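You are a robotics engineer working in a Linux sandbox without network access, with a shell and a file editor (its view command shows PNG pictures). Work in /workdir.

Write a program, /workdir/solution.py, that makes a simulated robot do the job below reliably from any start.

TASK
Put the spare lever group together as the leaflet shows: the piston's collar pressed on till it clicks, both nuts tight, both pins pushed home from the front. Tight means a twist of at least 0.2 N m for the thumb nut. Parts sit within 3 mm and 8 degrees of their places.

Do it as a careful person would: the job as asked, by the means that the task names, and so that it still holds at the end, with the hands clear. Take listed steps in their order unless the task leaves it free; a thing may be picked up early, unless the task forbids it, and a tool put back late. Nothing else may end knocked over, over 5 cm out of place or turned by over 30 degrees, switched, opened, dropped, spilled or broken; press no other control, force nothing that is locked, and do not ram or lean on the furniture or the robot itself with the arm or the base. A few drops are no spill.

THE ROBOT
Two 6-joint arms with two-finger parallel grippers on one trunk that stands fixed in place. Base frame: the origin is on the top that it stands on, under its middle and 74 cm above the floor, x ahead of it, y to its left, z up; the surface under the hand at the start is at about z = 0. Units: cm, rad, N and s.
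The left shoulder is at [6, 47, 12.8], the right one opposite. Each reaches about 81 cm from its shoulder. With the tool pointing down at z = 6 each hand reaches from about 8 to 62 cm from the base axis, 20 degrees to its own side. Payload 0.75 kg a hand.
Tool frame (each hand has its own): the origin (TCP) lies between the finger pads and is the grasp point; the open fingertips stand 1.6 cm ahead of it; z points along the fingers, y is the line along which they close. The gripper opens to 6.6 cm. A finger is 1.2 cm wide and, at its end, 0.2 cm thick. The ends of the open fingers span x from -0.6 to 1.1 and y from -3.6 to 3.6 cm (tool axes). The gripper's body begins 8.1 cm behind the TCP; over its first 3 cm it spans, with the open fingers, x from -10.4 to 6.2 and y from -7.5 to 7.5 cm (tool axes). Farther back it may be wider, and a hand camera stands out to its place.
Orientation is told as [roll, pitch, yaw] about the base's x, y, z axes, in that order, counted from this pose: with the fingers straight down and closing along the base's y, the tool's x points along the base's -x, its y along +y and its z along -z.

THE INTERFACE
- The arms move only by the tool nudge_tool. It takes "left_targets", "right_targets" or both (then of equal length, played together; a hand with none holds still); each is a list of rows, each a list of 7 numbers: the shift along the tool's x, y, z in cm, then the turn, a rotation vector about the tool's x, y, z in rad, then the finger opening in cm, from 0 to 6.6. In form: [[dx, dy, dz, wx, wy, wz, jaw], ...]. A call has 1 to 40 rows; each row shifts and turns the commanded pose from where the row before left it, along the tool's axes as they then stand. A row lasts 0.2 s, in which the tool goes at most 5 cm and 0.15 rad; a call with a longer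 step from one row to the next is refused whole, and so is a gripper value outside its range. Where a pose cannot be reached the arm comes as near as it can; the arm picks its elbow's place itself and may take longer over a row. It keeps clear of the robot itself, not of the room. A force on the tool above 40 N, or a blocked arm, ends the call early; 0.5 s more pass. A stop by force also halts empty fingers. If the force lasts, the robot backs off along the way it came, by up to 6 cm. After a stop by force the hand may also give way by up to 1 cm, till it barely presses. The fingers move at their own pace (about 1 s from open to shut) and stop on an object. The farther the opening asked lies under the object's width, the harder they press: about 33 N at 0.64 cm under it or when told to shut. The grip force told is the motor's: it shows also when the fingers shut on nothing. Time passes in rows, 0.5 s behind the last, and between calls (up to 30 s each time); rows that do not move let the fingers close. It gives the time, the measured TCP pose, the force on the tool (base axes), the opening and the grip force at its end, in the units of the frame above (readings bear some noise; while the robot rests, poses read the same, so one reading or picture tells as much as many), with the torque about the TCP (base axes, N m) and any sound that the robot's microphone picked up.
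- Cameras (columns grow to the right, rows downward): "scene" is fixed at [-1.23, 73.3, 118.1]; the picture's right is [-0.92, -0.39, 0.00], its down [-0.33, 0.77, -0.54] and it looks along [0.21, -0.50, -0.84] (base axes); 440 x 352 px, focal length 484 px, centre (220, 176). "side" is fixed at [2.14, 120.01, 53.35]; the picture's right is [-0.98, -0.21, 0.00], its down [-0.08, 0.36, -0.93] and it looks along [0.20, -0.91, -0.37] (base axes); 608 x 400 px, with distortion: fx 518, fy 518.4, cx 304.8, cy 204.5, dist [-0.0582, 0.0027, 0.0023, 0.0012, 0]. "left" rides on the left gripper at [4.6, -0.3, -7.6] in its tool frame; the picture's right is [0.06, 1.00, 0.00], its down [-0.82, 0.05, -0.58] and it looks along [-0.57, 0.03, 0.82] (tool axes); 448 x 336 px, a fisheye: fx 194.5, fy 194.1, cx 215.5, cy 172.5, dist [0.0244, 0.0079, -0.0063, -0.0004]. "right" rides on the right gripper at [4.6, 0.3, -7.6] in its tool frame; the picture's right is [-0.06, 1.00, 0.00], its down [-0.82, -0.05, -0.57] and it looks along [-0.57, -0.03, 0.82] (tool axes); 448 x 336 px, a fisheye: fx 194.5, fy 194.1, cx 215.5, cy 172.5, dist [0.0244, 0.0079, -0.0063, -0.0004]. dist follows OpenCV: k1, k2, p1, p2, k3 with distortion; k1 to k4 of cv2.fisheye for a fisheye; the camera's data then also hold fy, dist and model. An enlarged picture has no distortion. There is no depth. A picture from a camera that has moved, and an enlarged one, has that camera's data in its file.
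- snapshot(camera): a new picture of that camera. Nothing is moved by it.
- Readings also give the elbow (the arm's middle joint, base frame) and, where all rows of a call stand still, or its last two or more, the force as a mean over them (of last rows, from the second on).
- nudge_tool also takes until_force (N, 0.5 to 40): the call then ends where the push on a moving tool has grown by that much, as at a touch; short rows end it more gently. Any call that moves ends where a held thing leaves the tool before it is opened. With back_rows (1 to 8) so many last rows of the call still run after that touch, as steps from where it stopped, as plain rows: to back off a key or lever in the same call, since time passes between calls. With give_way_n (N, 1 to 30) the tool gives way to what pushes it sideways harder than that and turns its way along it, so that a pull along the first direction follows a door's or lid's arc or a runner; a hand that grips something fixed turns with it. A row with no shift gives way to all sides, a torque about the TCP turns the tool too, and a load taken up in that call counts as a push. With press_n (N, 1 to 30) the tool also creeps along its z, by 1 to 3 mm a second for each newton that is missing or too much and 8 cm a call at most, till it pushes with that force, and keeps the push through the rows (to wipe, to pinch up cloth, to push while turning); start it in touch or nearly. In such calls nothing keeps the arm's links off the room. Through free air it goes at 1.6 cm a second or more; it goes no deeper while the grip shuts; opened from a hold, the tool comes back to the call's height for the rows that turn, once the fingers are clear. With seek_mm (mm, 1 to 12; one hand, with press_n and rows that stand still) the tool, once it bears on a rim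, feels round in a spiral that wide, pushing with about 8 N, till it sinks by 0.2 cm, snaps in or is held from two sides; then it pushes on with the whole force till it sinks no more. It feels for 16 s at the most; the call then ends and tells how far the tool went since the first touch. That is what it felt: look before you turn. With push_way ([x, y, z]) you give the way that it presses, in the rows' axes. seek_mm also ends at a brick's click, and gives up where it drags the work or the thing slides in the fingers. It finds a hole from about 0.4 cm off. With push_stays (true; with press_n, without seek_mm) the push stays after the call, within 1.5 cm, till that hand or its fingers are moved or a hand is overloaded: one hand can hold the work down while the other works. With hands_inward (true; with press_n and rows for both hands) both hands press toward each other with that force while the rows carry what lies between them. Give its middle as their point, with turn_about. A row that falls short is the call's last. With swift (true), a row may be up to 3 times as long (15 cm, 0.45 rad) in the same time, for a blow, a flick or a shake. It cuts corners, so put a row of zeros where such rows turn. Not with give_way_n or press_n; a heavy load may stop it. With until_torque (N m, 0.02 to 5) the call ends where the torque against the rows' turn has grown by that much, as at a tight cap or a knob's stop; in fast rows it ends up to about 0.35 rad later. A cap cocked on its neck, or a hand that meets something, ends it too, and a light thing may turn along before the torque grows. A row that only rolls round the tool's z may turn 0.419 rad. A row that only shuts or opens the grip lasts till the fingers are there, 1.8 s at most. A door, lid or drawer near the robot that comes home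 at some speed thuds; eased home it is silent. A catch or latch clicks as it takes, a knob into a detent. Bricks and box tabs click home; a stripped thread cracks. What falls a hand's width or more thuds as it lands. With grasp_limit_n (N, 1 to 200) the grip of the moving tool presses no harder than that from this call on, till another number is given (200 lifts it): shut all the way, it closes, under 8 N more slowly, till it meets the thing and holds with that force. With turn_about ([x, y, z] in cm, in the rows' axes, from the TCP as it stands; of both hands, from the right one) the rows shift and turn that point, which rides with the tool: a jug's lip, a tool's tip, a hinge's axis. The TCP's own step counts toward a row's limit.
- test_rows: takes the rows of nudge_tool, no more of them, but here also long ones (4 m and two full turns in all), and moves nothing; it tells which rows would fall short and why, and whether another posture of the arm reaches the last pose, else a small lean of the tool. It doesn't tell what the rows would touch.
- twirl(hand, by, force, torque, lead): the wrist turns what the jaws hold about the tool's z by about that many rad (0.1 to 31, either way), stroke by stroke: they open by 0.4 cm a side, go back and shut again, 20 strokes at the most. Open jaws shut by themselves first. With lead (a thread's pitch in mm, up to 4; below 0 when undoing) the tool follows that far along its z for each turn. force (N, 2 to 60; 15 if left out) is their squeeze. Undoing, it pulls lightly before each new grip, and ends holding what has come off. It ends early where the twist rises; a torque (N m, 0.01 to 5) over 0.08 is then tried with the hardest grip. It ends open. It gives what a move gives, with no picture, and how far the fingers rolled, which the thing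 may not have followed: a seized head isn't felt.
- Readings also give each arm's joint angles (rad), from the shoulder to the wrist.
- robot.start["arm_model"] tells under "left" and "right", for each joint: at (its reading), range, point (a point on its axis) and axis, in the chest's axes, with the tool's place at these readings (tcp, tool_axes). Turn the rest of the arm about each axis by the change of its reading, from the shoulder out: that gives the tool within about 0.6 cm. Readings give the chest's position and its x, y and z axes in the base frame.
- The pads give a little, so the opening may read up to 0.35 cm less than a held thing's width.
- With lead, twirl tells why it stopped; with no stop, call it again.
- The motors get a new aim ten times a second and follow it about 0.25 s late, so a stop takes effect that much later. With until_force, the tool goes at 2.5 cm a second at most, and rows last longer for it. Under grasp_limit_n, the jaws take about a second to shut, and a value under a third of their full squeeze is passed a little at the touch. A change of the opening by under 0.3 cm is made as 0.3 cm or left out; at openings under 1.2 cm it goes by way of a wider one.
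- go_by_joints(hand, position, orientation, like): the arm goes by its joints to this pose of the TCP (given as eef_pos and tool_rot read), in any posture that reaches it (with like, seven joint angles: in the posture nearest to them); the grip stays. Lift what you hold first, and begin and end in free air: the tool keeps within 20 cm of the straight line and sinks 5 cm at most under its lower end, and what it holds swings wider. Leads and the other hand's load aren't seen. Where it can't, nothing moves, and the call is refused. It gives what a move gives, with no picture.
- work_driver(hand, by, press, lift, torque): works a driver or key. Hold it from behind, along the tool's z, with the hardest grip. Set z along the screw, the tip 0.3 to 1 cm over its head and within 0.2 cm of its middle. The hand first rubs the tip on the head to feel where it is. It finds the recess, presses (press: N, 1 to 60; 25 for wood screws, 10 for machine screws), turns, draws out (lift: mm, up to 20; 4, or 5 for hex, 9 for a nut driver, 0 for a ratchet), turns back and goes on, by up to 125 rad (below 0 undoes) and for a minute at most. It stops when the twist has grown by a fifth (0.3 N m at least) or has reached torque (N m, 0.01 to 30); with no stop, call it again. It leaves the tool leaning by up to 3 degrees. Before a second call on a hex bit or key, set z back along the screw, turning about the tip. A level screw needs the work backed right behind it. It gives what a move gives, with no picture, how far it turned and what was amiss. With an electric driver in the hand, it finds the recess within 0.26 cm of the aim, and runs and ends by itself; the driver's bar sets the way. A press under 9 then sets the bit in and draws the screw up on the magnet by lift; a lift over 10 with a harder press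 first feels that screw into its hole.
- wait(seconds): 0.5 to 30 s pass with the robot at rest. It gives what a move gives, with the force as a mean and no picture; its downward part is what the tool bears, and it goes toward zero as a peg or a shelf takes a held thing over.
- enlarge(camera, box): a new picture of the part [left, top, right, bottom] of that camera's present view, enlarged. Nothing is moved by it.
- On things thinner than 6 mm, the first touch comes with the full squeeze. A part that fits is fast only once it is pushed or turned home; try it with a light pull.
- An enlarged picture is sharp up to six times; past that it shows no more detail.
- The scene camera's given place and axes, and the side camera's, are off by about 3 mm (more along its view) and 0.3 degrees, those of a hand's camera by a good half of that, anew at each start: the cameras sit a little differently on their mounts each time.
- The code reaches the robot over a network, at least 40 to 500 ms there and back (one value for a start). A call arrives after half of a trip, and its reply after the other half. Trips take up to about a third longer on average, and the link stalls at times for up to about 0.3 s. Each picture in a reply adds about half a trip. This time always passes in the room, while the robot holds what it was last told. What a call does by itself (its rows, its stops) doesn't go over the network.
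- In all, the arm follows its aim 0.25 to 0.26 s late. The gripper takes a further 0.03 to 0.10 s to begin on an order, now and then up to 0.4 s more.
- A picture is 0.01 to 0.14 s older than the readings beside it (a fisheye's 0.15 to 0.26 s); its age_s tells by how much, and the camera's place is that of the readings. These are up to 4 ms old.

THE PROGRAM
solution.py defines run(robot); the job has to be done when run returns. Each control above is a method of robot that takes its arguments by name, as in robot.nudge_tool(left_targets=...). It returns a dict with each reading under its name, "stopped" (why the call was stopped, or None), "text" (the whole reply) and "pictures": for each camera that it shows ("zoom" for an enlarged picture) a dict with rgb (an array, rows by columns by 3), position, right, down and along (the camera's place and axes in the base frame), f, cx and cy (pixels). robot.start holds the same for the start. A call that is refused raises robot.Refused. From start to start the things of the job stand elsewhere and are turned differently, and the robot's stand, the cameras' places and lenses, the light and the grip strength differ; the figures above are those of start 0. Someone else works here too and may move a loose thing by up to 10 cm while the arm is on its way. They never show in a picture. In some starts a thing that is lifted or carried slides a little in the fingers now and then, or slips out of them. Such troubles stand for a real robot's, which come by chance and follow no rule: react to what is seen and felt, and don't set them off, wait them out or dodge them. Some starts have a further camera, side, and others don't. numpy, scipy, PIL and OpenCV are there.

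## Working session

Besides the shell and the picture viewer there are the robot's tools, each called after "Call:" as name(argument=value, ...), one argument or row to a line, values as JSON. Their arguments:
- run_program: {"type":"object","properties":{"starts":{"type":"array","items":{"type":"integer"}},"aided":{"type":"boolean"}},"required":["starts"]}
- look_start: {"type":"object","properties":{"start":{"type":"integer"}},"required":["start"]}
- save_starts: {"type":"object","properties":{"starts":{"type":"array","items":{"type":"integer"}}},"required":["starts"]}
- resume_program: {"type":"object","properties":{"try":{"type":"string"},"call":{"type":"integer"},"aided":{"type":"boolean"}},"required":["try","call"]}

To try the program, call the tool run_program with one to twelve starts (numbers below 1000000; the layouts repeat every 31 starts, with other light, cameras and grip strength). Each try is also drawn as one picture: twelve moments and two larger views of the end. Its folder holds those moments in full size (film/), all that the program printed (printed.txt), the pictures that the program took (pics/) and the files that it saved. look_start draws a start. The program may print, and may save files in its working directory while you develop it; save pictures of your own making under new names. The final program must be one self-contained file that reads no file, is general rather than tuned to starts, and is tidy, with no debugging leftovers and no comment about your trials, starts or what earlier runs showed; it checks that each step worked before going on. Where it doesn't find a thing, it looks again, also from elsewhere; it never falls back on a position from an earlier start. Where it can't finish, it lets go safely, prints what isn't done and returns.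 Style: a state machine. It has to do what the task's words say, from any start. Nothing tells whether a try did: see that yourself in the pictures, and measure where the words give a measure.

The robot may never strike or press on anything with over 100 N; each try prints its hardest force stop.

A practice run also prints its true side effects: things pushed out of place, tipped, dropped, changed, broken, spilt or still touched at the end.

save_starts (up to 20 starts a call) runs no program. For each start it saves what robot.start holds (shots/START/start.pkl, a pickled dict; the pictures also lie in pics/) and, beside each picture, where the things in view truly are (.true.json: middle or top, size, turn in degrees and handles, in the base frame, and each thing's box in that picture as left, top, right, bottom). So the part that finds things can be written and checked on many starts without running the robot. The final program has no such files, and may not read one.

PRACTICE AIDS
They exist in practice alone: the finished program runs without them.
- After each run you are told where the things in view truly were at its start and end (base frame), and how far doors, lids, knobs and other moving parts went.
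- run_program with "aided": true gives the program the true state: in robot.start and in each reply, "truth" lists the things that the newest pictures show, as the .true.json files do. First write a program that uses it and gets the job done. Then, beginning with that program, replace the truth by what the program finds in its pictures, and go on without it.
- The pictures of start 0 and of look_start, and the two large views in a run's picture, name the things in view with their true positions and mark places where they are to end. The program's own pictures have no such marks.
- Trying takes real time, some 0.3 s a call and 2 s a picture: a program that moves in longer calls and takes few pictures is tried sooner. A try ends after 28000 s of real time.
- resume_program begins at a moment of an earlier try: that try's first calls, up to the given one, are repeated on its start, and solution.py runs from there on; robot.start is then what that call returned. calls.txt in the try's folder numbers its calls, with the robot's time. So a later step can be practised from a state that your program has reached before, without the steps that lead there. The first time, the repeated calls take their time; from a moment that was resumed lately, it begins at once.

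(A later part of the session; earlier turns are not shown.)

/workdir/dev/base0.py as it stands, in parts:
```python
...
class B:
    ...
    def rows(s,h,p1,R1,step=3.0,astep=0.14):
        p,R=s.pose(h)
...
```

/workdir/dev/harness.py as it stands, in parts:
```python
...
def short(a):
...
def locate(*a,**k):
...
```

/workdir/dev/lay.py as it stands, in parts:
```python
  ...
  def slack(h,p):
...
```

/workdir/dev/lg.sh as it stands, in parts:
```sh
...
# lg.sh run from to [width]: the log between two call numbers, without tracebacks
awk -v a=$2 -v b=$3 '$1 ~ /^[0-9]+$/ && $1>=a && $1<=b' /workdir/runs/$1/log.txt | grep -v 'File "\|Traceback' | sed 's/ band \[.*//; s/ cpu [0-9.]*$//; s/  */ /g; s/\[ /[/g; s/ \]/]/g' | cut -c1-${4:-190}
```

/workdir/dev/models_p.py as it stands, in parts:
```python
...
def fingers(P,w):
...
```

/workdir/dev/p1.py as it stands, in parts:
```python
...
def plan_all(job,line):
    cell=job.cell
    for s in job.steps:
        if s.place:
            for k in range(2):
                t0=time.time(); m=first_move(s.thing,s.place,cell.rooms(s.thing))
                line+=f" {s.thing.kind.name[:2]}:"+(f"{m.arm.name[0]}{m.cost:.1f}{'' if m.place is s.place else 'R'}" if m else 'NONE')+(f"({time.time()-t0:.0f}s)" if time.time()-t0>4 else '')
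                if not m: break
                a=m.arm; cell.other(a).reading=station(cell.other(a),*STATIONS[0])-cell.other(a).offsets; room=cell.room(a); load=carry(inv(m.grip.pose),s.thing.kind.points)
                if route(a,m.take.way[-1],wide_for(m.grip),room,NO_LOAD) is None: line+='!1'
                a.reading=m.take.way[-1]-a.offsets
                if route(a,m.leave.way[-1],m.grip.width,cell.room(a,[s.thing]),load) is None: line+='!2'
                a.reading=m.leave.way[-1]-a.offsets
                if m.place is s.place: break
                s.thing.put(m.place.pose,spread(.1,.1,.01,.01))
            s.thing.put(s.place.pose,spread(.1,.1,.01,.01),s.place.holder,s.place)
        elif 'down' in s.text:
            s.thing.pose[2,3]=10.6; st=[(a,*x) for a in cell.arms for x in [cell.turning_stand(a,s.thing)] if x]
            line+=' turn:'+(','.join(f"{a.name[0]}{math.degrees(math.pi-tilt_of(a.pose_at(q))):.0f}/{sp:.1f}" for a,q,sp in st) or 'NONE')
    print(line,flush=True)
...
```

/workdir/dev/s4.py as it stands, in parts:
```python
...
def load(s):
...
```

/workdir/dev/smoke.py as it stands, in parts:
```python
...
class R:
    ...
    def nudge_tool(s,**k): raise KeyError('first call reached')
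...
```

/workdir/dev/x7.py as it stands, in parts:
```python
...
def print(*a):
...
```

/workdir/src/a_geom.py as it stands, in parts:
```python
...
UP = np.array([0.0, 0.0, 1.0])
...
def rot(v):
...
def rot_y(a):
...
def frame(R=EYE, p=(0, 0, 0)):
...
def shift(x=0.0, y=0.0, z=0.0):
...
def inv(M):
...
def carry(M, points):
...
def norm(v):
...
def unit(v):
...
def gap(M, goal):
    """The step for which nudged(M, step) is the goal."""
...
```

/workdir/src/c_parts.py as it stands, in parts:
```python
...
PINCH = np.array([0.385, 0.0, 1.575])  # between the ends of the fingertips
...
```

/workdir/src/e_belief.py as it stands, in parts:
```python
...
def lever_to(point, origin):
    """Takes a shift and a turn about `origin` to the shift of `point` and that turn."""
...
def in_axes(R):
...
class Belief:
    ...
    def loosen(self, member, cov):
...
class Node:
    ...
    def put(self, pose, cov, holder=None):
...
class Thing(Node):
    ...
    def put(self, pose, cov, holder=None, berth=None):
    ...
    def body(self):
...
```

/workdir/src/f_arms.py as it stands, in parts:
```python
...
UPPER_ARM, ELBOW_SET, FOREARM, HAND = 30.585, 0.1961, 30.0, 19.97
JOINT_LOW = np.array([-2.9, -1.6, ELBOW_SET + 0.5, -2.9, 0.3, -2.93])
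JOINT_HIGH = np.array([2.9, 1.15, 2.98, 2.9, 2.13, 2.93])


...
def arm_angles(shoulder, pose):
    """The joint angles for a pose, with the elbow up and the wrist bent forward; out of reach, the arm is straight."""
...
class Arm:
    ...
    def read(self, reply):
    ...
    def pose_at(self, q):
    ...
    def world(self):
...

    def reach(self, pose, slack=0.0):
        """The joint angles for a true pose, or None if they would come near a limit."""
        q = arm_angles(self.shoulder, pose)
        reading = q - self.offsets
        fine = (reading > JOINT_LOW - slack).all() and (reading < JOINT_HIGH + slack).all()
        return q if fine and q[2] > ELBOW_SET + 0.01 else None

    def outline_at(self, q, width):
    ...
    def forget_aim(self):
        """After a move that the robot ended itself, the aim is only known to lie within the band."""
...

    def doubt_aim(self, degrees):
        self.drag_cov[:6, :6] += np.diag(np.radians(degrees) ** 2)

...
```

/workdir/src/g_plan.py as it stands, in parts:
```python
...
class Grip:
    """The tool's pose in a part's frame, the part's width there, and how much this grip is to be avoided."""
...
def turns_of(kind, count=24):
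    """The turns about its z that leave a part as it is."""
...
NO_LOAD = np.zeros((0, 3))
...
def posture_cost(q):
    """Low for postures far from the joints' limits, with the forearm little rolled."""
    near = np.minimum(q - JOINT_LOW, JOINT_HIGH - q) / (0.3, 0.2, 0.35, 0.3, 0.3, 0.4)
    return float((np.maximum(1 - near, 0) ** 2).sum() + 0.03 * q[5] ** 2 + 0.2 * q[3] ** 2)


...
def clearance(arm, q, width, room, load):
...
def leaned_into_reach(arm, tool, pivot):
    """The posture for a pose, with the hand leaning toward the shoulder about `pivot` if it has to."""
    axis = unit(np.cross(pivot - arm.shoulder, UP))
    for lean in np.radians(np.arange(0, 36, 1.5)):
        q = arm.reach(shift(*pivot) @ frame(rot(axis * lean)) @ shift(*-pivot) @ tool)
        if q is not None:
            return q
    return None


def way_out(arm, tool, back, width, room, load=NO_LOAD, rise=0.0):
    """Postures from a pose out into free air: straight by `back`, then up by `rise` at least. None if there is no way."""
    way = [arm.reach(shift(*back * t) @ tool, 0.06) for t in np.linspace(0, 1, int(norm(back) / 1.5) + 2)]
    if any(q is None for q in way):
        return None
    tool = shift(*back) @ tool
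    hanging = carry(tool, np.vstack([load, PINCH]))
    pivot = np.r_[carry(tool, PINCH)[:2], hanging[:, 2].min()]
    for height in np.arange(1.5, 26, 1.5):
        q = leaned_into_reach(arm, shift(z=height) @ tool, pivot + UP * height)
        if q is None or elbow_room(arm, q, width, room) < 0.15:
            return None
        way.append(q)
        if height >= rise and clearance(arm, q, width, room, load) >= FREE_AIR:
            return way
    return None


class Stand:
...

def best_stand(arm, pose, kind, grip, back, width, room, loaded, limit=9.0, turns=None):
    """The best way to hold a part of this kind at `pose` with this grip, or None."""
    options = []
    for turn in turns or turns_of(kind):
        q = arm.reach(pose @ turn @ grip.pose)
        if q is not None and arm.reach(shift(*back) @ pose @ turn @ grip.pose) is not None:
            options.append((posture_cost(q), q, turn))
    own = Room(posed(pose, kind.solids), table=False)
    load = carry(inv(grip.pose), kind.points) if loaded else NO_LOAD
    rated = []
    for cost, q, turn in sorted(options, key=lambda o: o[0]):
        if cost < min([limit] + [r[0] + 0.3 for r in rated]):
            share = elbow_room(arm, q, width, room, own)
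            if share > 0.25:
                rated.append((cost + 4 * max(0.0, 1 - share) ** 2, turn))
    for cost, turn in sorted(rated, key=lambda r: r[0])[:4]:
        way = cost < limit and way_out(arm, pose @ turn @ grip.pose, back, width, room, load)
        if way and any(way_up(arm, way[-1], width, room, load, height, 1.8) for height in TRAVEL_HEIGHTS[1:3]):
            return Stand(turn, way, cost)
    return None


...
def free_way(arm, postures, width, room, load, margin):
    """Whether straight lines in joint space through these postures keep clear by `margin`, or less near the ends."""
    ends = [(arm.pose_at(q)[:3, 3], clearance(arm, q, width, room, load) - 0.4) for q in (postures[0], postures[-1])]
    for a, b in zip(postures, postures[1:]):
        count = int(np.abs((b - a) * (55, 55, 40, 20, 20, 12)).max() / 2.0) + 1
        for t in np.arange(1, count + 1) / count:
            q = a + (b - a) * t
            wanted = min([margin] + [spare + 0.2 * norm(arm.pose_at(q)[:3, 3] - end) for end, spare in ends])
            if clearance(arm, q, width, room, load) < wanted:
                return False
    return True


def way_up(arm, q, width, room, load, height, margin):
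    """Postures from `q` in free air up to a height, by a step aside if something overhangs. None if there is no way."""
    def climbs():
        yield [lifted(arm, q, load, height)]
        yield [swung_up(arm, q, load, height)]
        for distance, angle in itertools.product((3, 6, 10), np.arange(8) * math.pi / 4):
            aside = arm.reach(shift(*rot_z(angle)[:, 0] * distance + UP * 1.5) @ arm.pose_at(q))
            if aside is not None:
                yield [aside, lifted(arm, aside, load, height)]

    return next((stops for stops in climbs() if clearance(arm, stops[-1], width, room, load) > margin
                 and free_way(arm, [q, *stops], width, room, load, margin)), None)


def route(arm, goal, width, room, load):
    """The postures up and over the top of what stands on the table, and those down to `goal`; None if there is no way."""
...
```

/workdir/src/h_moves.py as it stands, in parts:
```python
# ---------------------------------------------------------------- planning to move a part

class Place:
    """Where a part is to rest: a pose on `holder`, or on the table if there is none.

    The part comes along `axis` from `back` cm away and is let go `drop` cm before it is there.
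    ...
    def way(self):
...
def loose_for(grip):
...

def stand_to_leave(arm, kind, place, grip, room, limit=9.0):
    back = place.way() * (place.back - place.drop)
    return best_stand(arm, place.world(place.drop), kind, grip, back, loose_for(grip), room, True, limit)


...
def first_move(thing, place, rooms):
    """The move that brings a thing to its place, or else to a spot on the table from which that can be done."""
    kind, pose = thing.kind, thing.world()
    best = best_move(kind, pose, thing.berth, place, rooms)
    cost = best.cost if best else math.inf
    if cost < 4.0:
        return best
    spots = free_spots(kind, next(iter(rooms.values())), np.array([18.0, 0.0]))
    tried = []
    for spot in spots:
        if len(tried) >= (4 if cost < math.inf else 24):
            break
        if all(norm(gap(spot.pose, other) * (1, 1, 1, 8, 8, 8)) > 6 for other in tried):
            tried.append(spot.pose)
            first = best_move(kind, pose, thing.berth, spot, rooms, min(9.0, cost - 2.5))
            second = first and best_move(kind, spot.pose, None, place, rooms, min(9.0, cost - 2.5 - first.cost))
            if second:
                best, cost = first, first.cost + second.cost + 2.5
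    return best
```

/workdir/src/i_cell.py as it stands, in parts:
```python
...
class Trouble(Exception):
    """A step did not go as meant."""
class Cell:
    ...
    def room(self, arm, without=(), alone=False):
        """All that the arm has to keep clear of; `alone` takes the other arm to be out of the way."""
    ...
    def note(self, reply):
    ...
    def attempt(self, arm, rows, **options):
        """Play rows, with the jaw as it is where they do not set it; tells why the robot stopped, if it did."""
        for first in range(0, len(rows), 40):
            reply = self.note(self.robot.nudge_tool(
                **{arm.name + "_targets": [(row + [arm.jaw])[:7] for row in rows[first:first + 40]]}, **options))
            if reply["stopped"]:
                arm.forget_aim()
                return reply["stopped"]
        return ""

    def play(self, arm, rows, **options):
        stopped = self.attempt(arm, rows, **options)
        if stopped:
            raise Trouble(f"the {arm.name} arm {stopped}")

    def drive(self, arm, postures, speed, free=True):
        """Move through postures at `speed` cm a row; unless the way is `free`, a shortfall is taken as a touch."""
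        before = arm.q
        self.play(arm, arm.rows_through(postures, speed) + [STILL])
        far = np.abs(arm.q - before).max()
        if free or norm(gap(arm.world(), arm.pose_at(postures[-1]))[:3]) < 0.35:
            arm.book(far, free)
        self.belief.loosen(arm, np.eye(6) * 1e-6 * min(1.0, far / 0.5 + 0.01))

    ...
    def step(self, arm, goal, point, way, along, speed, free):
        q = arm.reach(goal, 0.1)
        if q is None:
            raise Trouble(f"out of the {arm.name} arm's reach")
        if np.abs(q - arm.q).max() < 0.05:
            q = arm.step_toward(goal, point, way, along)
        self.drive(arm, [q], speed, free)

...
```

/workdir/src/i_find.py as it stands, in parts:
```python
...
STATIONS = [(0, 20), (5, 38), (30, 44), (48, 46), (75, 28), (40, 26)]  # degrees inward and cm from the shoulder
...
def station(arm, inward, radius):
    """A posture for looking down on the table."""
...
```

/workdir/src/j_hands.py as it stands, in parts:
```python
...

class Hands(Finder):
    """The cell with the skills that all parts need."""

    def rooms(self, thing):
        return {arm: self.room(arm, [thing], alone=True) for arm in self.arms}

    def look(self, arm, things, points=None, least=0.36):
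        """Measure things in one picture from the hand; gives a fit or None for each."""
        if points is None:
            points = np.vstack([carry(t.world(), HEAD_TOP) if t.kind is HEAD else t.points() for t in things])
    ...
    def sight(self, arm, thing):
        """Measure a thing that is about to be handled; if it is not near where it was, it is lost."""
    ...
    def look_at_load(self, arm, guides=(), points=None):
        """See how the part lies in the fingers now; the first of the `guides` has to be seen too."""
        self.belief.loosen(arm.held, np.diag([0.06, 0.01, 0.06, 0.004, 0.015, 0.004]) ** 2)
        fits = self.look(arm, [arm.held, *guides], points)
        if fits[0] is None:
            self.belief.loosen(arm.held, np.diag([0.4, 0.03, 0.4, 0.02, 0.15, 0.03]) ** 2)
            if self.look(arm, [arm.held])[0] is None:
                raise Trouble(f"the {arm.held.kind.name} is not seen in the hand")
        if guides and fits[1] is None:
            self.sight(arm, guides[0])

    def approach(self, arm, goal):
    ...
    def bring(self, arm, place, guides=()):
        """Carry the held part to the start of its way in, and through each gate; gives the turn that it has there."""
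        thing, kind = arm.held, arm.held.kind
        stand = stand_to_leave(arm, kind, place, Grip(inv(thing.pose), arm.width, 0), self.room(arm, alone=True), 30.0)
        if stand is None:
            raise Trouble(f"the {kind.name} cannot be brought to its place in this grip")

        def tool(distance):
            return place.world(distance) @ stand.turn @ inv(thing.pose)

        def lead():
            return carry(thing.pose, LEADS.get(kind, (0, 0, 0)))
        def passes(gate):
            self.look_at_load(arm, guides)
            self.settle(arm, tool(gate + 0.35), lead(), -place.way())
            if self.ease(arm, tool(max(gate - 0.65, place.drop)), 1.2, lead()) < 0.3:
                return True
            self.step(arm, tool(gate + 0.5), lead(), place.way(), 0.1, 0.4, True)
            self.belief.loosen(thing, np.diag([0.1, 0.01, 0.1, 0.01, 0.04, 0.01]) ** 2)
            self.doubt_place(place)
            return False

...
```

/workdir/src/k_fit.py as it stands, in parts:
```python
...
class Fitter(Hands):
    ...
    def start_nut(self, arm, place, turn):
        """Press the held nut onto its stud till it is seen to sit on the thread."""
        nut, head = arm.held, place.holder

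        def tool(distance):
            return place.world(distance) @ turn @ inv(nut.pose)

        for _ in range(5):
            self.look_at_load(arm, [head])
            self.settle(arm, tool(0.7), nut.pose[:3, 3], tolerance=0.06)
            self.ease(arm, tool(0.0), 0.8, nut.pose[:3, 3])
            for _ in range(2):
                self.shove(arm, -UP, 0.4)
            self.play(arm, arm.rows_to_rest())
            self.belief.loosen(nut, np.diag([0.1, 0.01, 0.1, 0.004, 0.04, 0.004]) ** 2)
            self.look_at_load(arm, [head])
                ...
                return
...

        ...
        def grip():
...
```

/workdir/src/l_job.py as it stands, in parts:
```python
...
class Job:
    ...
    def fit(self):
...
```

```bash
cd /workdir && python3 dev/mont.py /tmp/m.png 2 600 shots/0/pics/*scene.png shots/0/pics/*side.png shots/5/pics/*scene.png shots/3/pics/*scene.png; ls runs/044_start0 | grep -v "^v0\|^ck" | head
```

```text
calls.pkl
calls.txt
film
film.png
log.txt
pics
printed.txt
solution.py
```

View /tmp/m.png

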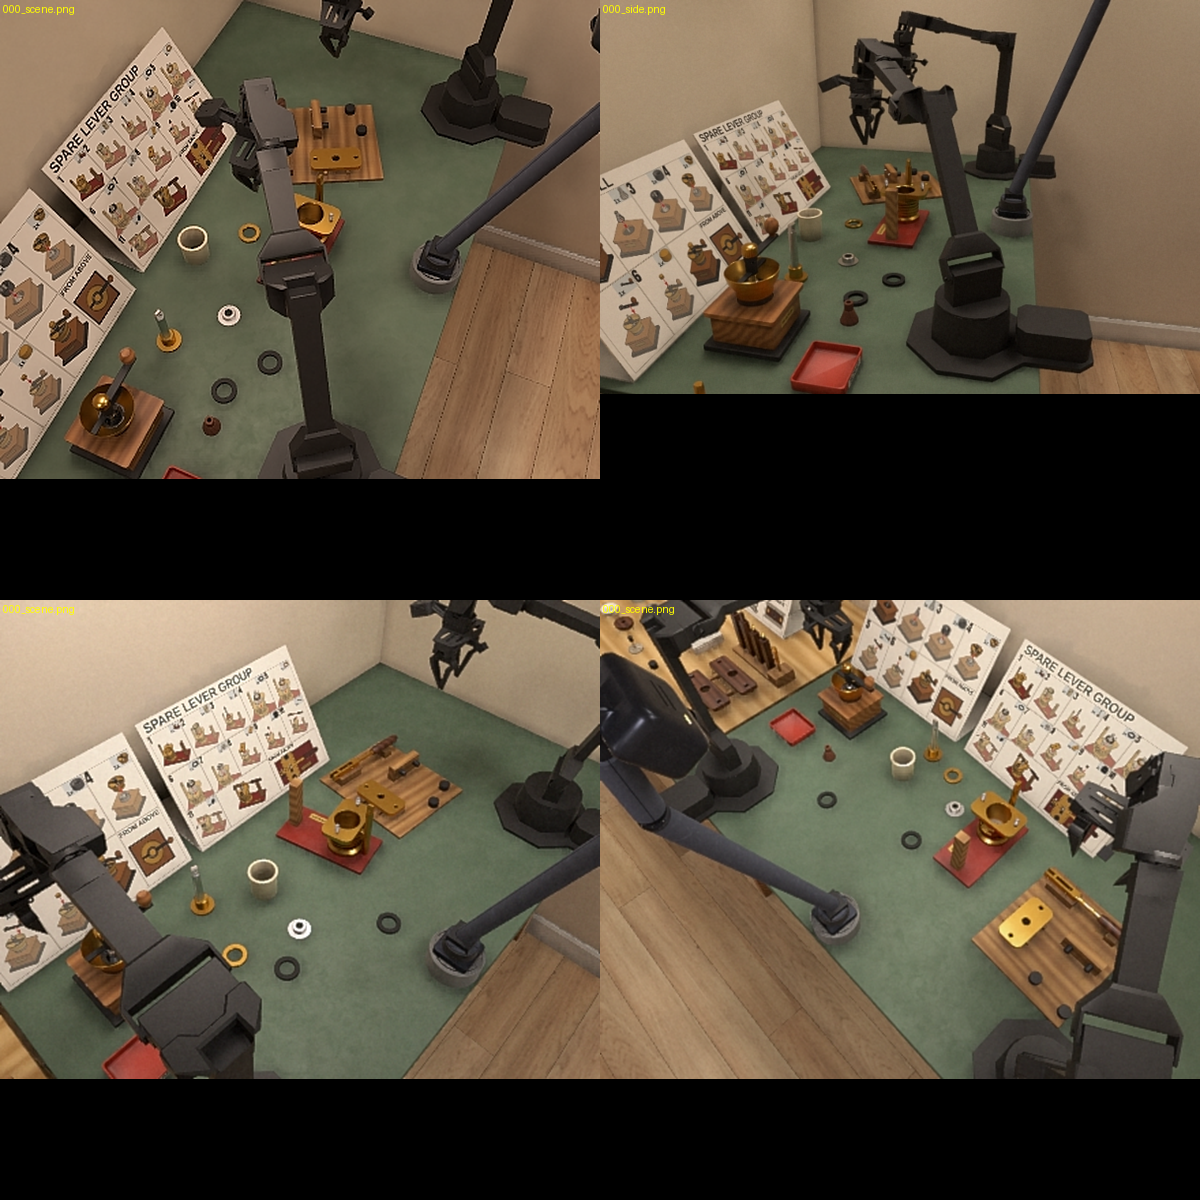

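```bash
cd /workdir && python3 - <<'E'
import pickle
s=pickle.load(open('shots/0/start.pkl','rb'))
print(s['arm_model']['right']['range'])
E
grep -n "PRINT\|PLAN" runs/044_start4/log.txt | cut -c1-160; awk '/take\(piston/{f=1} f{print; n++} n>46{exit}' runs/044_start4/log.txt | grep -v "ease(\|park(\|travel(\|approach(\|check_table\|^[0-9 .]*-> \|File\|Traceback" | sed 's/ band \[.*//; s/ cpu [0-9.]*$//; s/  */ /g; s/\[ /[/g; s/ \]/]/g' | cut -c1-170
```

```text
[[-3.05433, 3.05433], [-1.81514, 1.22173], [0.0, 0.0], [0.03491, 3.10669], [-3.05433, 3.05433], [-1.8326, 2.19911], [-3.05433, 3.05433]]
256:  98  110.3  PLAN left cost 0.13 grip 0.00 home
326: 136  167.1  PLAN left cost 1.43 grip 1.24 home
351: 141  176.4  PRINT Trouble while trying to put the piston in: the piston is not seen in the hand
381: 146  180.1  PRINT Trouble while trying to put the piston in: the piston is not seen in the hand
408: 152  194.5  PRINT Trouble while trying to put the piston in: the piston is not seen in the hand
437: 157  198.2  PRINT Trouble while trying to put the piston in: the piston is not seen in the hand
438: 157  198.2  PRINT Not done: put the piston in; put the first seal on; put the spacer ring on; put the second seal on; put the collar on; press the collar t
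 118 141.6 take(piston,_)
 119 144.9 . nudge l 1 pos [31.59 11.44 15.] F [0.3 0.4 -3.2] M [-0.15 -0.07 -0.02] w 2.99 0.0 
 120 150.8 . nudge l 26 pos [48.02 34.79 21.71] F [8.8 -5.2 2.3] M [0. 0.19 0.09] w 2.99 0.0 
 122 151.9 . nudge l 2 pos [48.24 34.83 19.2] F [0.7 1. 3.7] M [0.01 0.19 0.04] w 2.99 0.0 
 122 151.9 sight(left,piston)
 123 151.9 see piston OK score 0.90 n 338 chi 1.2 off [-0.08 -0.05 -0.01] [-0.2 0. -0.2] sd 0.17 err [0.46 -0.06 0.03] tilt 0.1/0 yaw -63.7/-64.0
 123 151.9 sight_tongue(left,piston)
 124 151.9 see piston OK score 0.91 n 516 chi 1.3 off [-0.01 0.03 -0.03] [-0.2 0. -0.2] sd 0.05 err [0.46 -0.06 0.03] tilt 0.1/0 yaw -63.6/-64.0
 125 154.9 . nudge l 7 pos [48.27 34.78 14.77] F [1. 0.3 3.6] M [0.02 0.2 0.05] w 2.99 0.0 
 125 154.9 settled across 0.08 along -0.07 turn 0.6
 125 154.9 sight(left,piston)
 126 154.9 see piston OK score 0.90 n 378 chi 0.3 off [0.01 0.01 0.] [-0.1 0. 0.] sd 0.11 err [0.46 -0.07 0.03] tilt 0.1/0 yaw -63.6/-64.0
 127 156.3 . nudge l 2 pos [48.37 34.79 14.78] F [3.4 -2.8 1.5] M [0.14 0.13 0.01] w 2.99 0.0 
 128 157.3 . nudge l 2 pos [48.33 34.81 14.77] F [1.7 0.2 -1.1] M [-0.1 -0.11 -0.05] w 2.99 0.1 
 128 157.3 settled across 0.08 along -0.07 turn 0.4
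 129 158.7 . nudge l 4 pos [48.31 34.84 13.89] F [1.2 -2.2 3.] M [0.1 0.16 0.06] w 2.99 0.0 
 130 160.1 . nudge l 4 pos [48.34 34.82 12.98] F [0.1 -0.9 3.1] M [0.03 0.16 0.08] w 2.99 0.1 
 131 161.5 . nudge l 4 pos [48.27 34.89 12.05] F [1.5 -0.6 3.2] M [0.07 0.17 0.06] w 2.99 0.0 
 132 162.9 . nudge l 4 pos [48.29 34.91 11.13] F [0.2 -1. 3.] M [0.05 0.18 0.07] w 2.99 0.2 
 132 162.9 settled across 0.05 along -0.01 turn 0.2
 133 163.7 . nudge l 1 pos [48.33 34.91 11.11] F [0.7 -2.1 -0.6] M [0.01 -0.03 0.] w 2.99 0.1 
 134 164.7 . nudge l 1 {'grasp_limit_n': 200} pos [48.33 34.92 11.12] F [3.3 -1.8 0.2] M [0.07 0.06 0.05] w 1.54 32.6 
 135 167.1 . nudge l 9 pos [48.16 34.94 15.66] F [0.2 0. -9.1] M [-0.03 -0.14 -0.07] w 1.54 33.1 
 136 167.1 see piston OK score 0.81 n 295 chi 6.5 off [0.14 -0.09 -0.] [-0.2 1. 0.2] sd 0.14 err [0.43 0.05 -0.06] tilt 1.0/1 yaw 116.6/-63.0
 136 167.1 PLAN left cost 1.43 grip 1.24 home
 136 167.1 STATE fit | put the piston in | real 131
 136 167.1 bring(left,_,_)
 137 175.2 . nudge l 35 pos [30.66 13.47 30.21] F [-8.9 9.3 -10.8] M [0.12 0. 0.01] w 1.54 33.0 
 139 176.4 . nudge l 2 pos [31.21 13.01 28.79] F [-1.1 1.3 -2.8] M [0.25 0.01 -0.01] w 1.54 32.5 
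 140 176.4 see piston REJECTED score 0.26 n 324 chi 41.3 off [0.22 -0.01 0.06] [1.6 1.1 -1.1] sd 0.07 err [1.18 -0.13 0.07] tilt 8.7/6 yaw -98.9/83.0
 140 176.4 see group head OK score 0.72 n 389 chi 1.7 off [0.02 0.01 0.] [0.1 0.1 0.] sd 0.17 err [0.38 -0.11 0.01] tilt 0.1/0 yaw -99.2/-99.0
 141 176.4 see piston REJECTED score 0.22 n 380 chi 2.8 off [-0.02 0.21 -0.46] [-1.7 0.5 -1.6] sd 0.41 err [1.2 -0.15 0.15] tilt 8.8/6 yaw -99.0/83.0
 141 176.4 ~^^^^^^
 turn = cell.bring(arm, place, step.guides if home else [])
 try: r=f(self,*a,**k)
```

```bash
cd /workdir && python3 - <<'E'
import re
def sub(f,a,b,n=1):
    s=open(f).read(); assert s.count(a)>=1,(f,a); assert n==0 or s.count(a)==n,(f,a,s.count(a)); open(f,'w').write(s.replace(a,b))
F='src/f_arms.py'
sub(F,'''JOINT_LOW = np.array([-2.9, -1.6, ELBOW_SET + 0.5, -2.9, 0.3, -2.93])
JOINT_HIGH = np.array([2.9, 1.15, 2.98, 2.9, 2.13, 2.93])
''','''JOINT_LOW = np.array([-2.9, -1.6, ELBOW_SET + 0.62, -2.9, 0.3, -2.9])
JOINT_HIGH = np.array([2.9, 1.14, 2.9, 2.9, 2.12, 2.9])
JOINT_SLACK = np.array([0.1, 0.06, 0.18, 0.1, 0.06, 0.1])  # what is left beyond the limits that plans keep to
ELBOW_OUTWARD, WRIST_FROM_WAIST = 11.0, 10.0
''')
sub(F,'''    def reach(self, pose, slack=0.0):
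        """The joint angles for a true pose, or None if they would come near a limit."""
        q = arm_angles(self.shoulder, pose)
        reading = q - self.offsets
        fine = (reading > JOINT_LOW - slack).all() and (reading < JOINT_HIGH + slack).all()
        return q if fine and q[2] > ELBOW_SET + 0.01 else None
''','''    def excess(self, q):
        """The share of the slack that a posture uses up: at a joint, with the wrist over the waist or the elbow far out."""
        reading = q - self.offsets
        wrist = UPPER_ARM * math.sin(q[1] + ELBOW_SET) + FOREARM * math.sin(q[1] + q[2])
        outward = UPPER_ARM * math.sin(q[1]) * math.sin(q[0]) * np.sign(self.shoulder[1])
        return max((np.maximum(JOINT_LOW - reading, reading - JOINT_HIGH) / JOINT_SLACK).max(),
                   (WRIST_FROM_WAIST - wrist) / 3, outward - ELBOW_OUTWARD)

    def reach(self, pose, slack=0.0):
        """The joint angles for a true pose, or None if they would use more than this share of the slack."""
        q = arm_angles(self.shoulder, pose)
        return q if self.excess(q) <= slack else None
''')
F='src/g_plan.py'
sub(F,'''    """Low for postures far from the joints' limits, with the forearm little rolled."""
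    near = np.minimum(q - JOINT_LOW, JOINT_HIGH - q) / (0.3, 0.2, 0.35, 0.3, 0.3, 0.4)
    return float((np.maximum(1 - near, 0) ** 2).sum() + 0.03 * q[5] ** 2 + 0.2 * q[3] ** 2)
''','''    """Low for postures far from the joints' limits, above all from a straight elbow, with the forearm little rolled."""
    near = np.minimum(q - JOINT_LOW, JOINT_HIGH - q) / (0.3, 0.2, 0.38, 0.3, 0.3, 0.4)
    return float(np.maximum(1 - near, 0) ** 2 @ (1, 1, 2.2, 1, 1, 1) + 0.03 * q[5] ** 2 + 0.2 * q[3] ** 2)
''')
sub(F,'''    """The posture for a pose, with the hand leaning toward the shoulder about `pivot` if it has to."""
    axis = unit(np.cross(pivot - arm.shoulder, UP))
    for lean in np.radians(np.arange(0, 36, 1.5)):
''','''    """The posture for a pose, with the hand leaning about `pivot`, toward the shoulder or away from it, if it has to."""
    axis = unit(np.cross(pivot - arm.shoulder, UP)) * np.sign(norm((pivot - arm.shoulder)[:2]) - 32)
    for lean in np.radians(np.arange(0, 39, 1.5)):
''')
sub(F,"way = [arm.reach(shift(*back * t) @ tool, 0.06) for t in","way = [arm.reach(shift(*back * t) @ tool, 0.8) for t in")
sub(F,'''def best_stand(arm, pose, kind, grip, back, width, room, loaded, limit=9.0, turns=None):
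    """The best way to hold a part of this kind at `pose` with this grip, or None."""
    options = []
    for turn in turns or turns_of(kind):
        q = arm.reach(pose @ turn @ grip.pose)
        if q is not None and arm.reach(shift(*back) @ pose @ turn @ grip.pose) is not None:
            options.append((posture_cost(q), q, turn))
''','''def best_stand(arm, pose, kind, grip, back, width, room, loaded, limit=9.0, slack=0.0):
    """The best way to hold a part of this kind at `pose` with this grip, or None."""
    options = []
    for turn in turns_of(kind):
        q, drawn_back = (arm.reach(shift(*back * t) @ pose @ turn @ grip.pose, slack) for t in (0, 1))
        if q is not None and drawn_back is not None:
            options.append((max(posture_cost(q), posture_cost(drawn_back)), q, turn))
''')
sub(F,'''    for a, b in zip(postures, postures[1:]):
        count = int(np.abs((b - a) * (55, 55, 40, 20, 20, 12)).max() / 2.0) + 1
''','''    slack = max(0.3, arm.excess(postures[0]), arm.excess(postures[-1]))
    for a, b in zip(postures, postures[1:]):
        count = int(np.abs((b - a) * (55, 55, 40, 20, 20, 12)).max() / 2.0) + 1
''')
sub(F,"            if clearance(arm, q, width, room, load) < wanted:","            if arm.excess(q) > slack + 0.01 or clearance(arm, q, width, room, load) < wanted:")
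sub(F,'''    return next((stops for stops in climbs() if clearance(arm, stops[-1], width, room, load) > margin
                 and free_way(arm, [q, *stops], width, room, load, margin)), None)
''','''    for stops in climbs():
        if (arm.excess(stops[-1]) <= max(0.3, arm.excess(q)) and clearance(arm, stops[-1], width, room, load) > margin
                and free_way(arm, [q, *stops], width, room, load, margin)):
            return stops
    return None
''')
F='src/h_moves.py'
sub(F,'''def stand_to_leave(arm, kind, place, grip, room, limit=9.0):
    back = place.way() * (place.back - place.drop)
    return best_stand(arm, place.world(place.drop), kind, grip, back, loose_for(grip), room, True, limit)
''','''def stand_to_leave(arm, kind, place, grip, room, limit, slack=0.0):
    back = place.way() * (place.back - place.drop)
    return best_stand(arm, place.world(place.drop), kind, grip, back, loose_for(grip), room, True, limit, slack)
''')
sub(F,"    if cost < 4.0:\n","    if cost < 3.0:\n")
sub(F,"min(9.0, cost - 2.5))","min(9.0, cost - RELAY_COST))")
sub(F,"min(9.0, cost - 2.5 - first.cost))","min(9.0, cost - RELAY_COST - first.cost))")
sub(F,"second.cost + 2.5","second.cost + RELAY_COST")
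sub(F,'''# ---------------------------------------------------------------- planning to move a part
''','''# ---------------------------------------------------------------- planning to move a part

RELAY_COST = 2.0

''')
F='src/i_cell.py'
sub(F,'''        for first in range(0, len(rows), 40):
            reply = self.note(self.robot.nudge_tool(
                **{arm.name + "_targets": [(row + [arm.jaw])[:7] for row in rows[first:first + 40]]}, **options))
            if reply["stopped"]:
                arm.forget_aim()
                return reply["stopped"]
        return ""
''','''        for first in range(0, len(rows), 40):
            targets, meant = [(row + [arm.jaw])[:7] for row in rows[first:first + 40]], arm.world()
            for row in targets:
                meant = meant @ frame(rot(row[3:6]), row[:3])
            stopped = self.note(self.robot.nudge_tool(**{arm.name + "_targets": targets}, **options))["stopped"]
            if stopped:
                arm.forget_aim()
                return stopped
            if norm(gap(arm.world(), meant)[:3]) > 8.0:
                arm.lose_aim()
                return "fell short"
        return ""
''')
sub(F,'''        far = np.abs(arm.q - before).max()
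        if free or norm(gap(arm.world(), arm.pose_at(postures[-1]))[:3]) < 0.35:
''','''        far, short = np.abs(arm.q - before).max(), gap(arm.world(), arm.pose_at(postures[-1]))
        if norm(short[:3]) > 3.0 or norm(short[3:]) > 0.15:
            arm.lose_aim()
            raise Trouble(f"the {arm.name} arm did not get there")
        if free or norm(short[:3]) < 0.35:
''')
sub(F,"        q = arm.reach(goal, 0.1)\n","        q = arm.reach(goal, 1.0)\n")
F='src/f_arms.py'
sub(F,'''    def doubt_aim(self, degrees):
''','''    def lose_aim(self):
        """After a move that fell short, the aim may be anywhere near."""
        self.forget_aim()
        self.doubt_aim([3.0] * 6)

    def doubt_aim(self, degrees):
''')
F='src/j_hands.py'
sub(F,'''        self.belief.loosen(arm.held, np.diag([0.06, 0.01, 0.06, 0.004, 0.015, 0.004]) ** 2)
        fits = self.look(arm, [arm.held, *guides], points)
        if fits[0] is None:
            self.belief.loosen(arm.held, np.diag([0.4, 0.03, 0.4, 0.02, 0.15, 0.03]) ** 2)
            if self.look(arm, [arm.held])[0] is None:
                raise Trouble(f"the {arm.held.kind.name} is not seen in the hand")
        if guides and fits[1] is None:
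            self.sight(arm, guides[0])
''','''        self.belief.loosen(arm.held, slip(arm.held.pose, 0.06, 0.015))
        fits = self.look(arm, [arm.held, *guides], points)
        if fits[0] is None and not self.find_load(arm):
            raise Trouble(f"the {arm.held.kind.name} is not seen in the hand")
        if guides and fits[1] is None:
            self.sight(arm, guides[0])

    def find_load(self, arm):
        """Look for a held part that has slid or swung far in the fingers."""
        thing, camera = arm.held, arm.camera
        poses = [shift(*PINCH) @ frame(rot_y(a)) @ shift(*-PINCH) @ thing.pose for a in np.arange(-4, 5) * 0.17]
        picture = self.picture(camera, carry(arm.world(), np.vstack([carry(pose, thing.kind.points) for pose in poses])))
        axes, blockers = in_axes(camera.pose[:3, :3].T), self.blockers(camera, thing)
        fits = [locate(picture, thing.body(), inv(camera.pose) @ pose, axes @ slip(pose, 0.35, 0.07) @ axes.T, blockers, tries=2)
                for pose in poses]
        best = max((fit for fit in fits if fit and fit.count >= 20), key=lambda fit: fit.score, default=None)
        if best is None or best.score < 0.42:
            return False
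        pose = camera.pose @ best.pose
        thing.put(pose, slip(pose, 0.2, 0.05), arm)
        return self.look(arm, [thing])[0] is not None
''')
sub(F,'''class Hands(Finder):
''','''def slip(pose, slide, swing):
    """The covariance of a held part's pose if it slides between the fingers, and swings about the line between them."""
    lever = lever_to(pose[:3, 3], PINCH - 0.3 * UP)
    return lever @ np.diag([slide, slide / 6, slide, swing / 4, swing, swing / 4]) ** 2 @ lever.T


class Hands(Finder):
''')
sub(F,"self.belief.loosen(thing, np.diag([0.1, 0.01, 0.1, 0.01, 0.04, 0.01]) ** 2)","self.belief.loosen(thing, slip(thing.pose, 0.1, 0.04))")
sub(F,"Grip(inv(thing.pose), arm.width, 0), self.room(arm, alone=True), 30.0)","Grip(inv(thing.pose), arm.width, 0), self.room(arm, alone=True), 30.0, 0.6)")
sub('src/k_fit.py',"self.belief.loosen(nut, np.diag([0.1, 0.01, 0.1, 0.004, 0.04, 0.004]) ** 2)","self.belief.loosen(nut, slip(nut.pose, 0.1, 0.04))")
F='dev/p1.py'
sub(F,"                a.reading=m.leave.way[-1]-a.offsets\n","                a.reading=m.leave.way[-1]-a.offsets\n                if route(a,station(a,*STATIONS[0]),6.6,cell.room(a,[s.thing]),NO_LOAD) is None: line+='!3'\n")
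E
(python3 dev/p1.py $(seq 0 2 30) > /tmp/p_a.txt 2>&1 &) ; timeout 570 python3 dev/p1.py $(seq 1 2 30) > /tmp/p_b.txt 2>&1; sleep 5; sort -n /tmp/p_a.txt /tmp/p_b.txt
```

```text
0 li:l0.1 pi:l0.4 se:l0.1 sp:l0.4 se:l0.1 co:l0.1 co:r1.8 th:r0.1 turn:l0/1.8,r0/1.8 th:r0.6 turn:l0/1.8,r6/1.7 le:r0.8 pi:r0.5 pi:r1.0
1 li:l0.1 pi:l0.1 se:l0.1 sp:l0.0 se:l0.0 co:l0.0 co:r0.1R(7s) co:l1.4 th:r1.7 turn:l0/1.8,r25/1.1 th:r1.5 turn:l0/1.8,r24/1.2 le:r1.6 pi:r0.7 pi:r0.4
2 li:l0.0 pi:l0.2 se:l0.1 sp:l0.2 se:l0.1 co:l0.1 co:r0.1R co:l1.3 th:r2.8 turn:l0/1.7,r26/0.8 th:r0.9 turn:l0/1.8,r12/2.0 le:r1.8 pi:r0.3 pi:r0.4
3 li:l2.4 pi:l0.2R pi:r0.9 se:l2.5 sp:l2.5 se:r0.3 co:r2.4 co:r1.2 th:r0.2 turn:r0/1.8 th:r0.8 turn:l20/2.0,r6/1.6 le:r0.4 pi:r2.2 pi:r2.2
4 li:l0.0 pi:l0.0 se:l0.0 sp:l0.6 se:l0.0 co:l0.0 co:r0.0R(6s) co:l1.2 th:r2.2 turn:l0/1.8,r30/0.3 th:r1.5 turn:l0/1.8,r24/1.6 le:r2.0 pi:r0.7 pi:r0.4
5 li:r2.5 pi:l2.6 se:l2.0 sp:l2.0 se:r0.1 co:r1.3 co:r1.2 th:r0.1 turn:l9/2.0,r0/1.8 th:r0.0 turn:r0/1.8 le:r0.2 pi:r0.3 pi:r0.4
6 li:l0.3 pi:l0.9 se:l0.4 sp:l0.4 se:r0.8 co:l0.3 co:r1.2 th:r0.1 turn:l6/1.5,r0/1.8 th:r0.6 turn:l0/1.8,r6/1.6 le:r0.4 pi:r1.9 pi:r1.6
7 li:r0.0 pi:l0.0R pi:r0.2 se:l0.0R se:r0.0 sp:r0.5 se:l0.0R se:r0.0 co:r1.4 co:r1.2 th:r0.1 turn:l16/2.0,r0/1.8 th:r0.0 turn:r0/1.8 le:r0.2 pi:r0.3 pi:r0.3
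8 li:r0.4 pi:l2.4 se:l1.6 sp:l1.6 se:l1.7 co:r1.3 co:r1.2 th:r0.0 turn:l31/0.1,r0/1.8 th:r0.4 turn:l7/2.0,r0/1.8 le:r0.1 pi:r0.8 pi:r0.6
9 li:r0.5 pi:l1.4 se:r0.3 sp:r1.6 se:l1.4 co:l0.8 co:r1.3 th:r0.5 turn:l13/0.8,r3/1.7 th:r0.2 turn:l4/1.8,r0/1.8 le:r0.3 pi:r0.4 pi:r0.6
10 li:l0.3 pi:l0.5 se:l0.6 sp:l0.2 se:l0.2 co:l0.1 co:r0.0R co:l1.3 th:r0.0R th:l0.1 turn:l0/1.8,r31/0.0 th:r1.4 turn:l0/1.8,r19/2.0 le:r2.3 pi:r0.4 pi:r0.3
11 li:l0.1 pi:l0.4 se:l0.3 sp:l1.8 se:l0.1 co:l0.1 co:r0.1R co:l1.3 th:r0.0R th:l0.1 turn:l0/1.8 th:r1.7 turn:l0/1.8,r25/1.4 le:r3.0 pi:r0.5 pi:r0.4
12 li:l0.2 pi:l0.4 se:l0.1 sp:l0.2 se:l0.1 co:l0.1 co:r0.1R(4s) co:l1.1 th:l3.0 turn:l0/1.5 th:r1.5 turn:l0/1.8,r24/1.9 le:r0.1R le:l0.3 pi:r0.7 pi:r0.3
13 li:l1.4 pi:l2.0 se:l1.5 sp:l1.4 se:l1.5 co:l1.4 co:r0.1R co:l1.4 th:r1.3 turn:l27/0.2,r18/2.0 th:r1.8 turn:l3/1.9,r24/1.0 le:r1.4 pi:r1.7 pi:r0.6
14 li:r1.4 pi:l1.9 se:r1.3 sp:r0.4 se:l1.4 co:l1.3 co:r1.1 th:r0.1 turn:l1/1.8,r0/1.8 th:r0.0 turn:l26/0.1,r0/1.8 le:r0.1 pi:r0.6 pi:r0.4
15 li:l1.0 pi:l1.0 se:l0.6 sp:l0.7 se:r2.3 co:l3.6 co:r2.7 th:r1.7 turn:l8/1.6,r18/1.4 th:r0.5 turn:l0/1.8,r6/1.9 le:r1.8 pi:r0.4 pi:r0.4
16 li:l0.1 pi:l0.2 se:l0.3 sp:l0.0 se:r0.3R se:l0.0 co:l0.5 co:r0.0R co:l1.3 th:r0.0R th:l0.1 turn:l0/1.8 th:r1.5 turn:l0/1.8,r24/1.6 le:r2.7 pi:r0.5 pi:r0.5
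17 li:l0.1 pi:l0.4 se:l0.1 sp:l0.5 se:l0.4 co:l0.1 co:r1.3 th:r0.0 turn:l0/1.8,r0/1.8 th:r0.5 turn:l0/1.7,r0/1.8 le:r0.5 pi:r0.3 pi:r0.6
18 li:l0.1 pi:l0.3 se:l0.4 sp:l0.4 se:l0.2 co:l0.1 co:r0.0R co:l1.3 th:r2.2 turn:l0/1.7,r27/0.4 th:r1.1 turn:l0/1.8,r16/2.0 le:r1.6 pi:r0.4 pi:r0.3
19 li:l0.0 pi:l0.1 se:l0.0 sp:l0.0 se:l0.1 co:l0.0 co:r0.0R(4s) co:l1.2 th:r0.0R th:l0.0 turn:l0/1.8 th:r1.6 turn:l0/1.8,r25/1.4 le:r2.6 pi:r0.8 pi:r0.7
20 li:l0.0 pi:l0.0 se:l0.2 sp:l0.0 se:r0.7 co:l0.0 co:r2.8 th:r1.4 turn:l0/1.7,r15/1.5 th:r0.4 turn:l0/1.8,r3/1.8 le:r0.8 pi:r0.4 pi:r0.4
21 li:l0.0 pi:l0.0 se:l0.0 sp:l0.0 se:l0.0 co:l0.0 co:r3.3 th:r2.9 turn:l0/1.8,r25/0.8 th:r0.8 turn:l0/1.8,r10/2.0 le:r1.8 pi:r0.4 pi:r0.4
22 li:l0.0 pi:l0.4 se:l0.0 sp:l0.0 se:l0.0 co:l0.0 co:r3.2 th:r2.6 turn:l0/1.8,r24/1.0 th:r0.7 turn:l0/1.8,r10/2.0 le:r1.6 pi:r0.4 pi:r0.4
23 li:r1.0 pi:l0.8 se:l0.6 sp:l2.4 se:l0.6 co:l0.3 co:r2.5 th:r2.2 turn:l4/1.6,r21/1.3 th:r0.6 turn:l0/1.8,r8/2.0 le:r1.4 pi:r0.3 pi:r0.4
24 li:r1.5 pi:l1.3 se:l1.1 sp:l0.9 se:r0.8 co:l0.8 co:r1.8 th:r1.1 turn:l12/0.9,r12/1.5 th:r0.4 turn:l0/1.8,r0/1.8 le:r0.7 pi:r0.4 pi:r0.5
25 li:l2.2 pi:l4.4 se:l2.3 sp:l2.6 se:l2.3 co:l2.1 co:r3.6 th:r0.9 turn:l18/2.0,r12/2.0 th:r4.5 turn:NONE le:r3.3 pi:r1.7 pi:r3.5
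26 li:l0.2 pi:l0.2 se:l0.0 sp:l0.0 se:l0.0 co:l0.0 co:r0.3R(4s) co:l1.2 th:r1.5 turn:l0/1.8,r21/1.6 th:r0.9 turn:l0/1.8,r14/2.0 le:r1.3 pi:r0.4 pi:r0.4
27 li:l0.3 pi:l1.3 se:l0.6 sp:l0.5 se:l0.5 co:l0.5 co:r1.3 th:r0.0 turn:l12/1.3,r0/1.8 th:r0.8 turn:l0/1.8,r11/1.3 le:r1.1 pi:r2.2R pi:l2.5 pi:r2.5R(4s) pi:l2.0
28 li:r0.5 pi:l1.4 se:l0.8 sp:r0.5 se:l0.8 co:l0.8 co:r1.4 th:r0.0 turn:l0/1.8,r0/1.7 th:r0.2 turn:l13/0.7,r0/1.8 le:r0.1 pi:r0.3 pi:r0.4
29 li:l0.2 pi:l0.3 se:l0.1 sp:r1.1 se:l0.1 co:l0.1 co:r0.2R(4s) co:l1.2 th:r1.4 turn:l0/1.8,r18/1.5 th:r0.6 turn:l0/1.8,r7/1.9 le:r0.9 pi:r0.4 pi:r0.4
```

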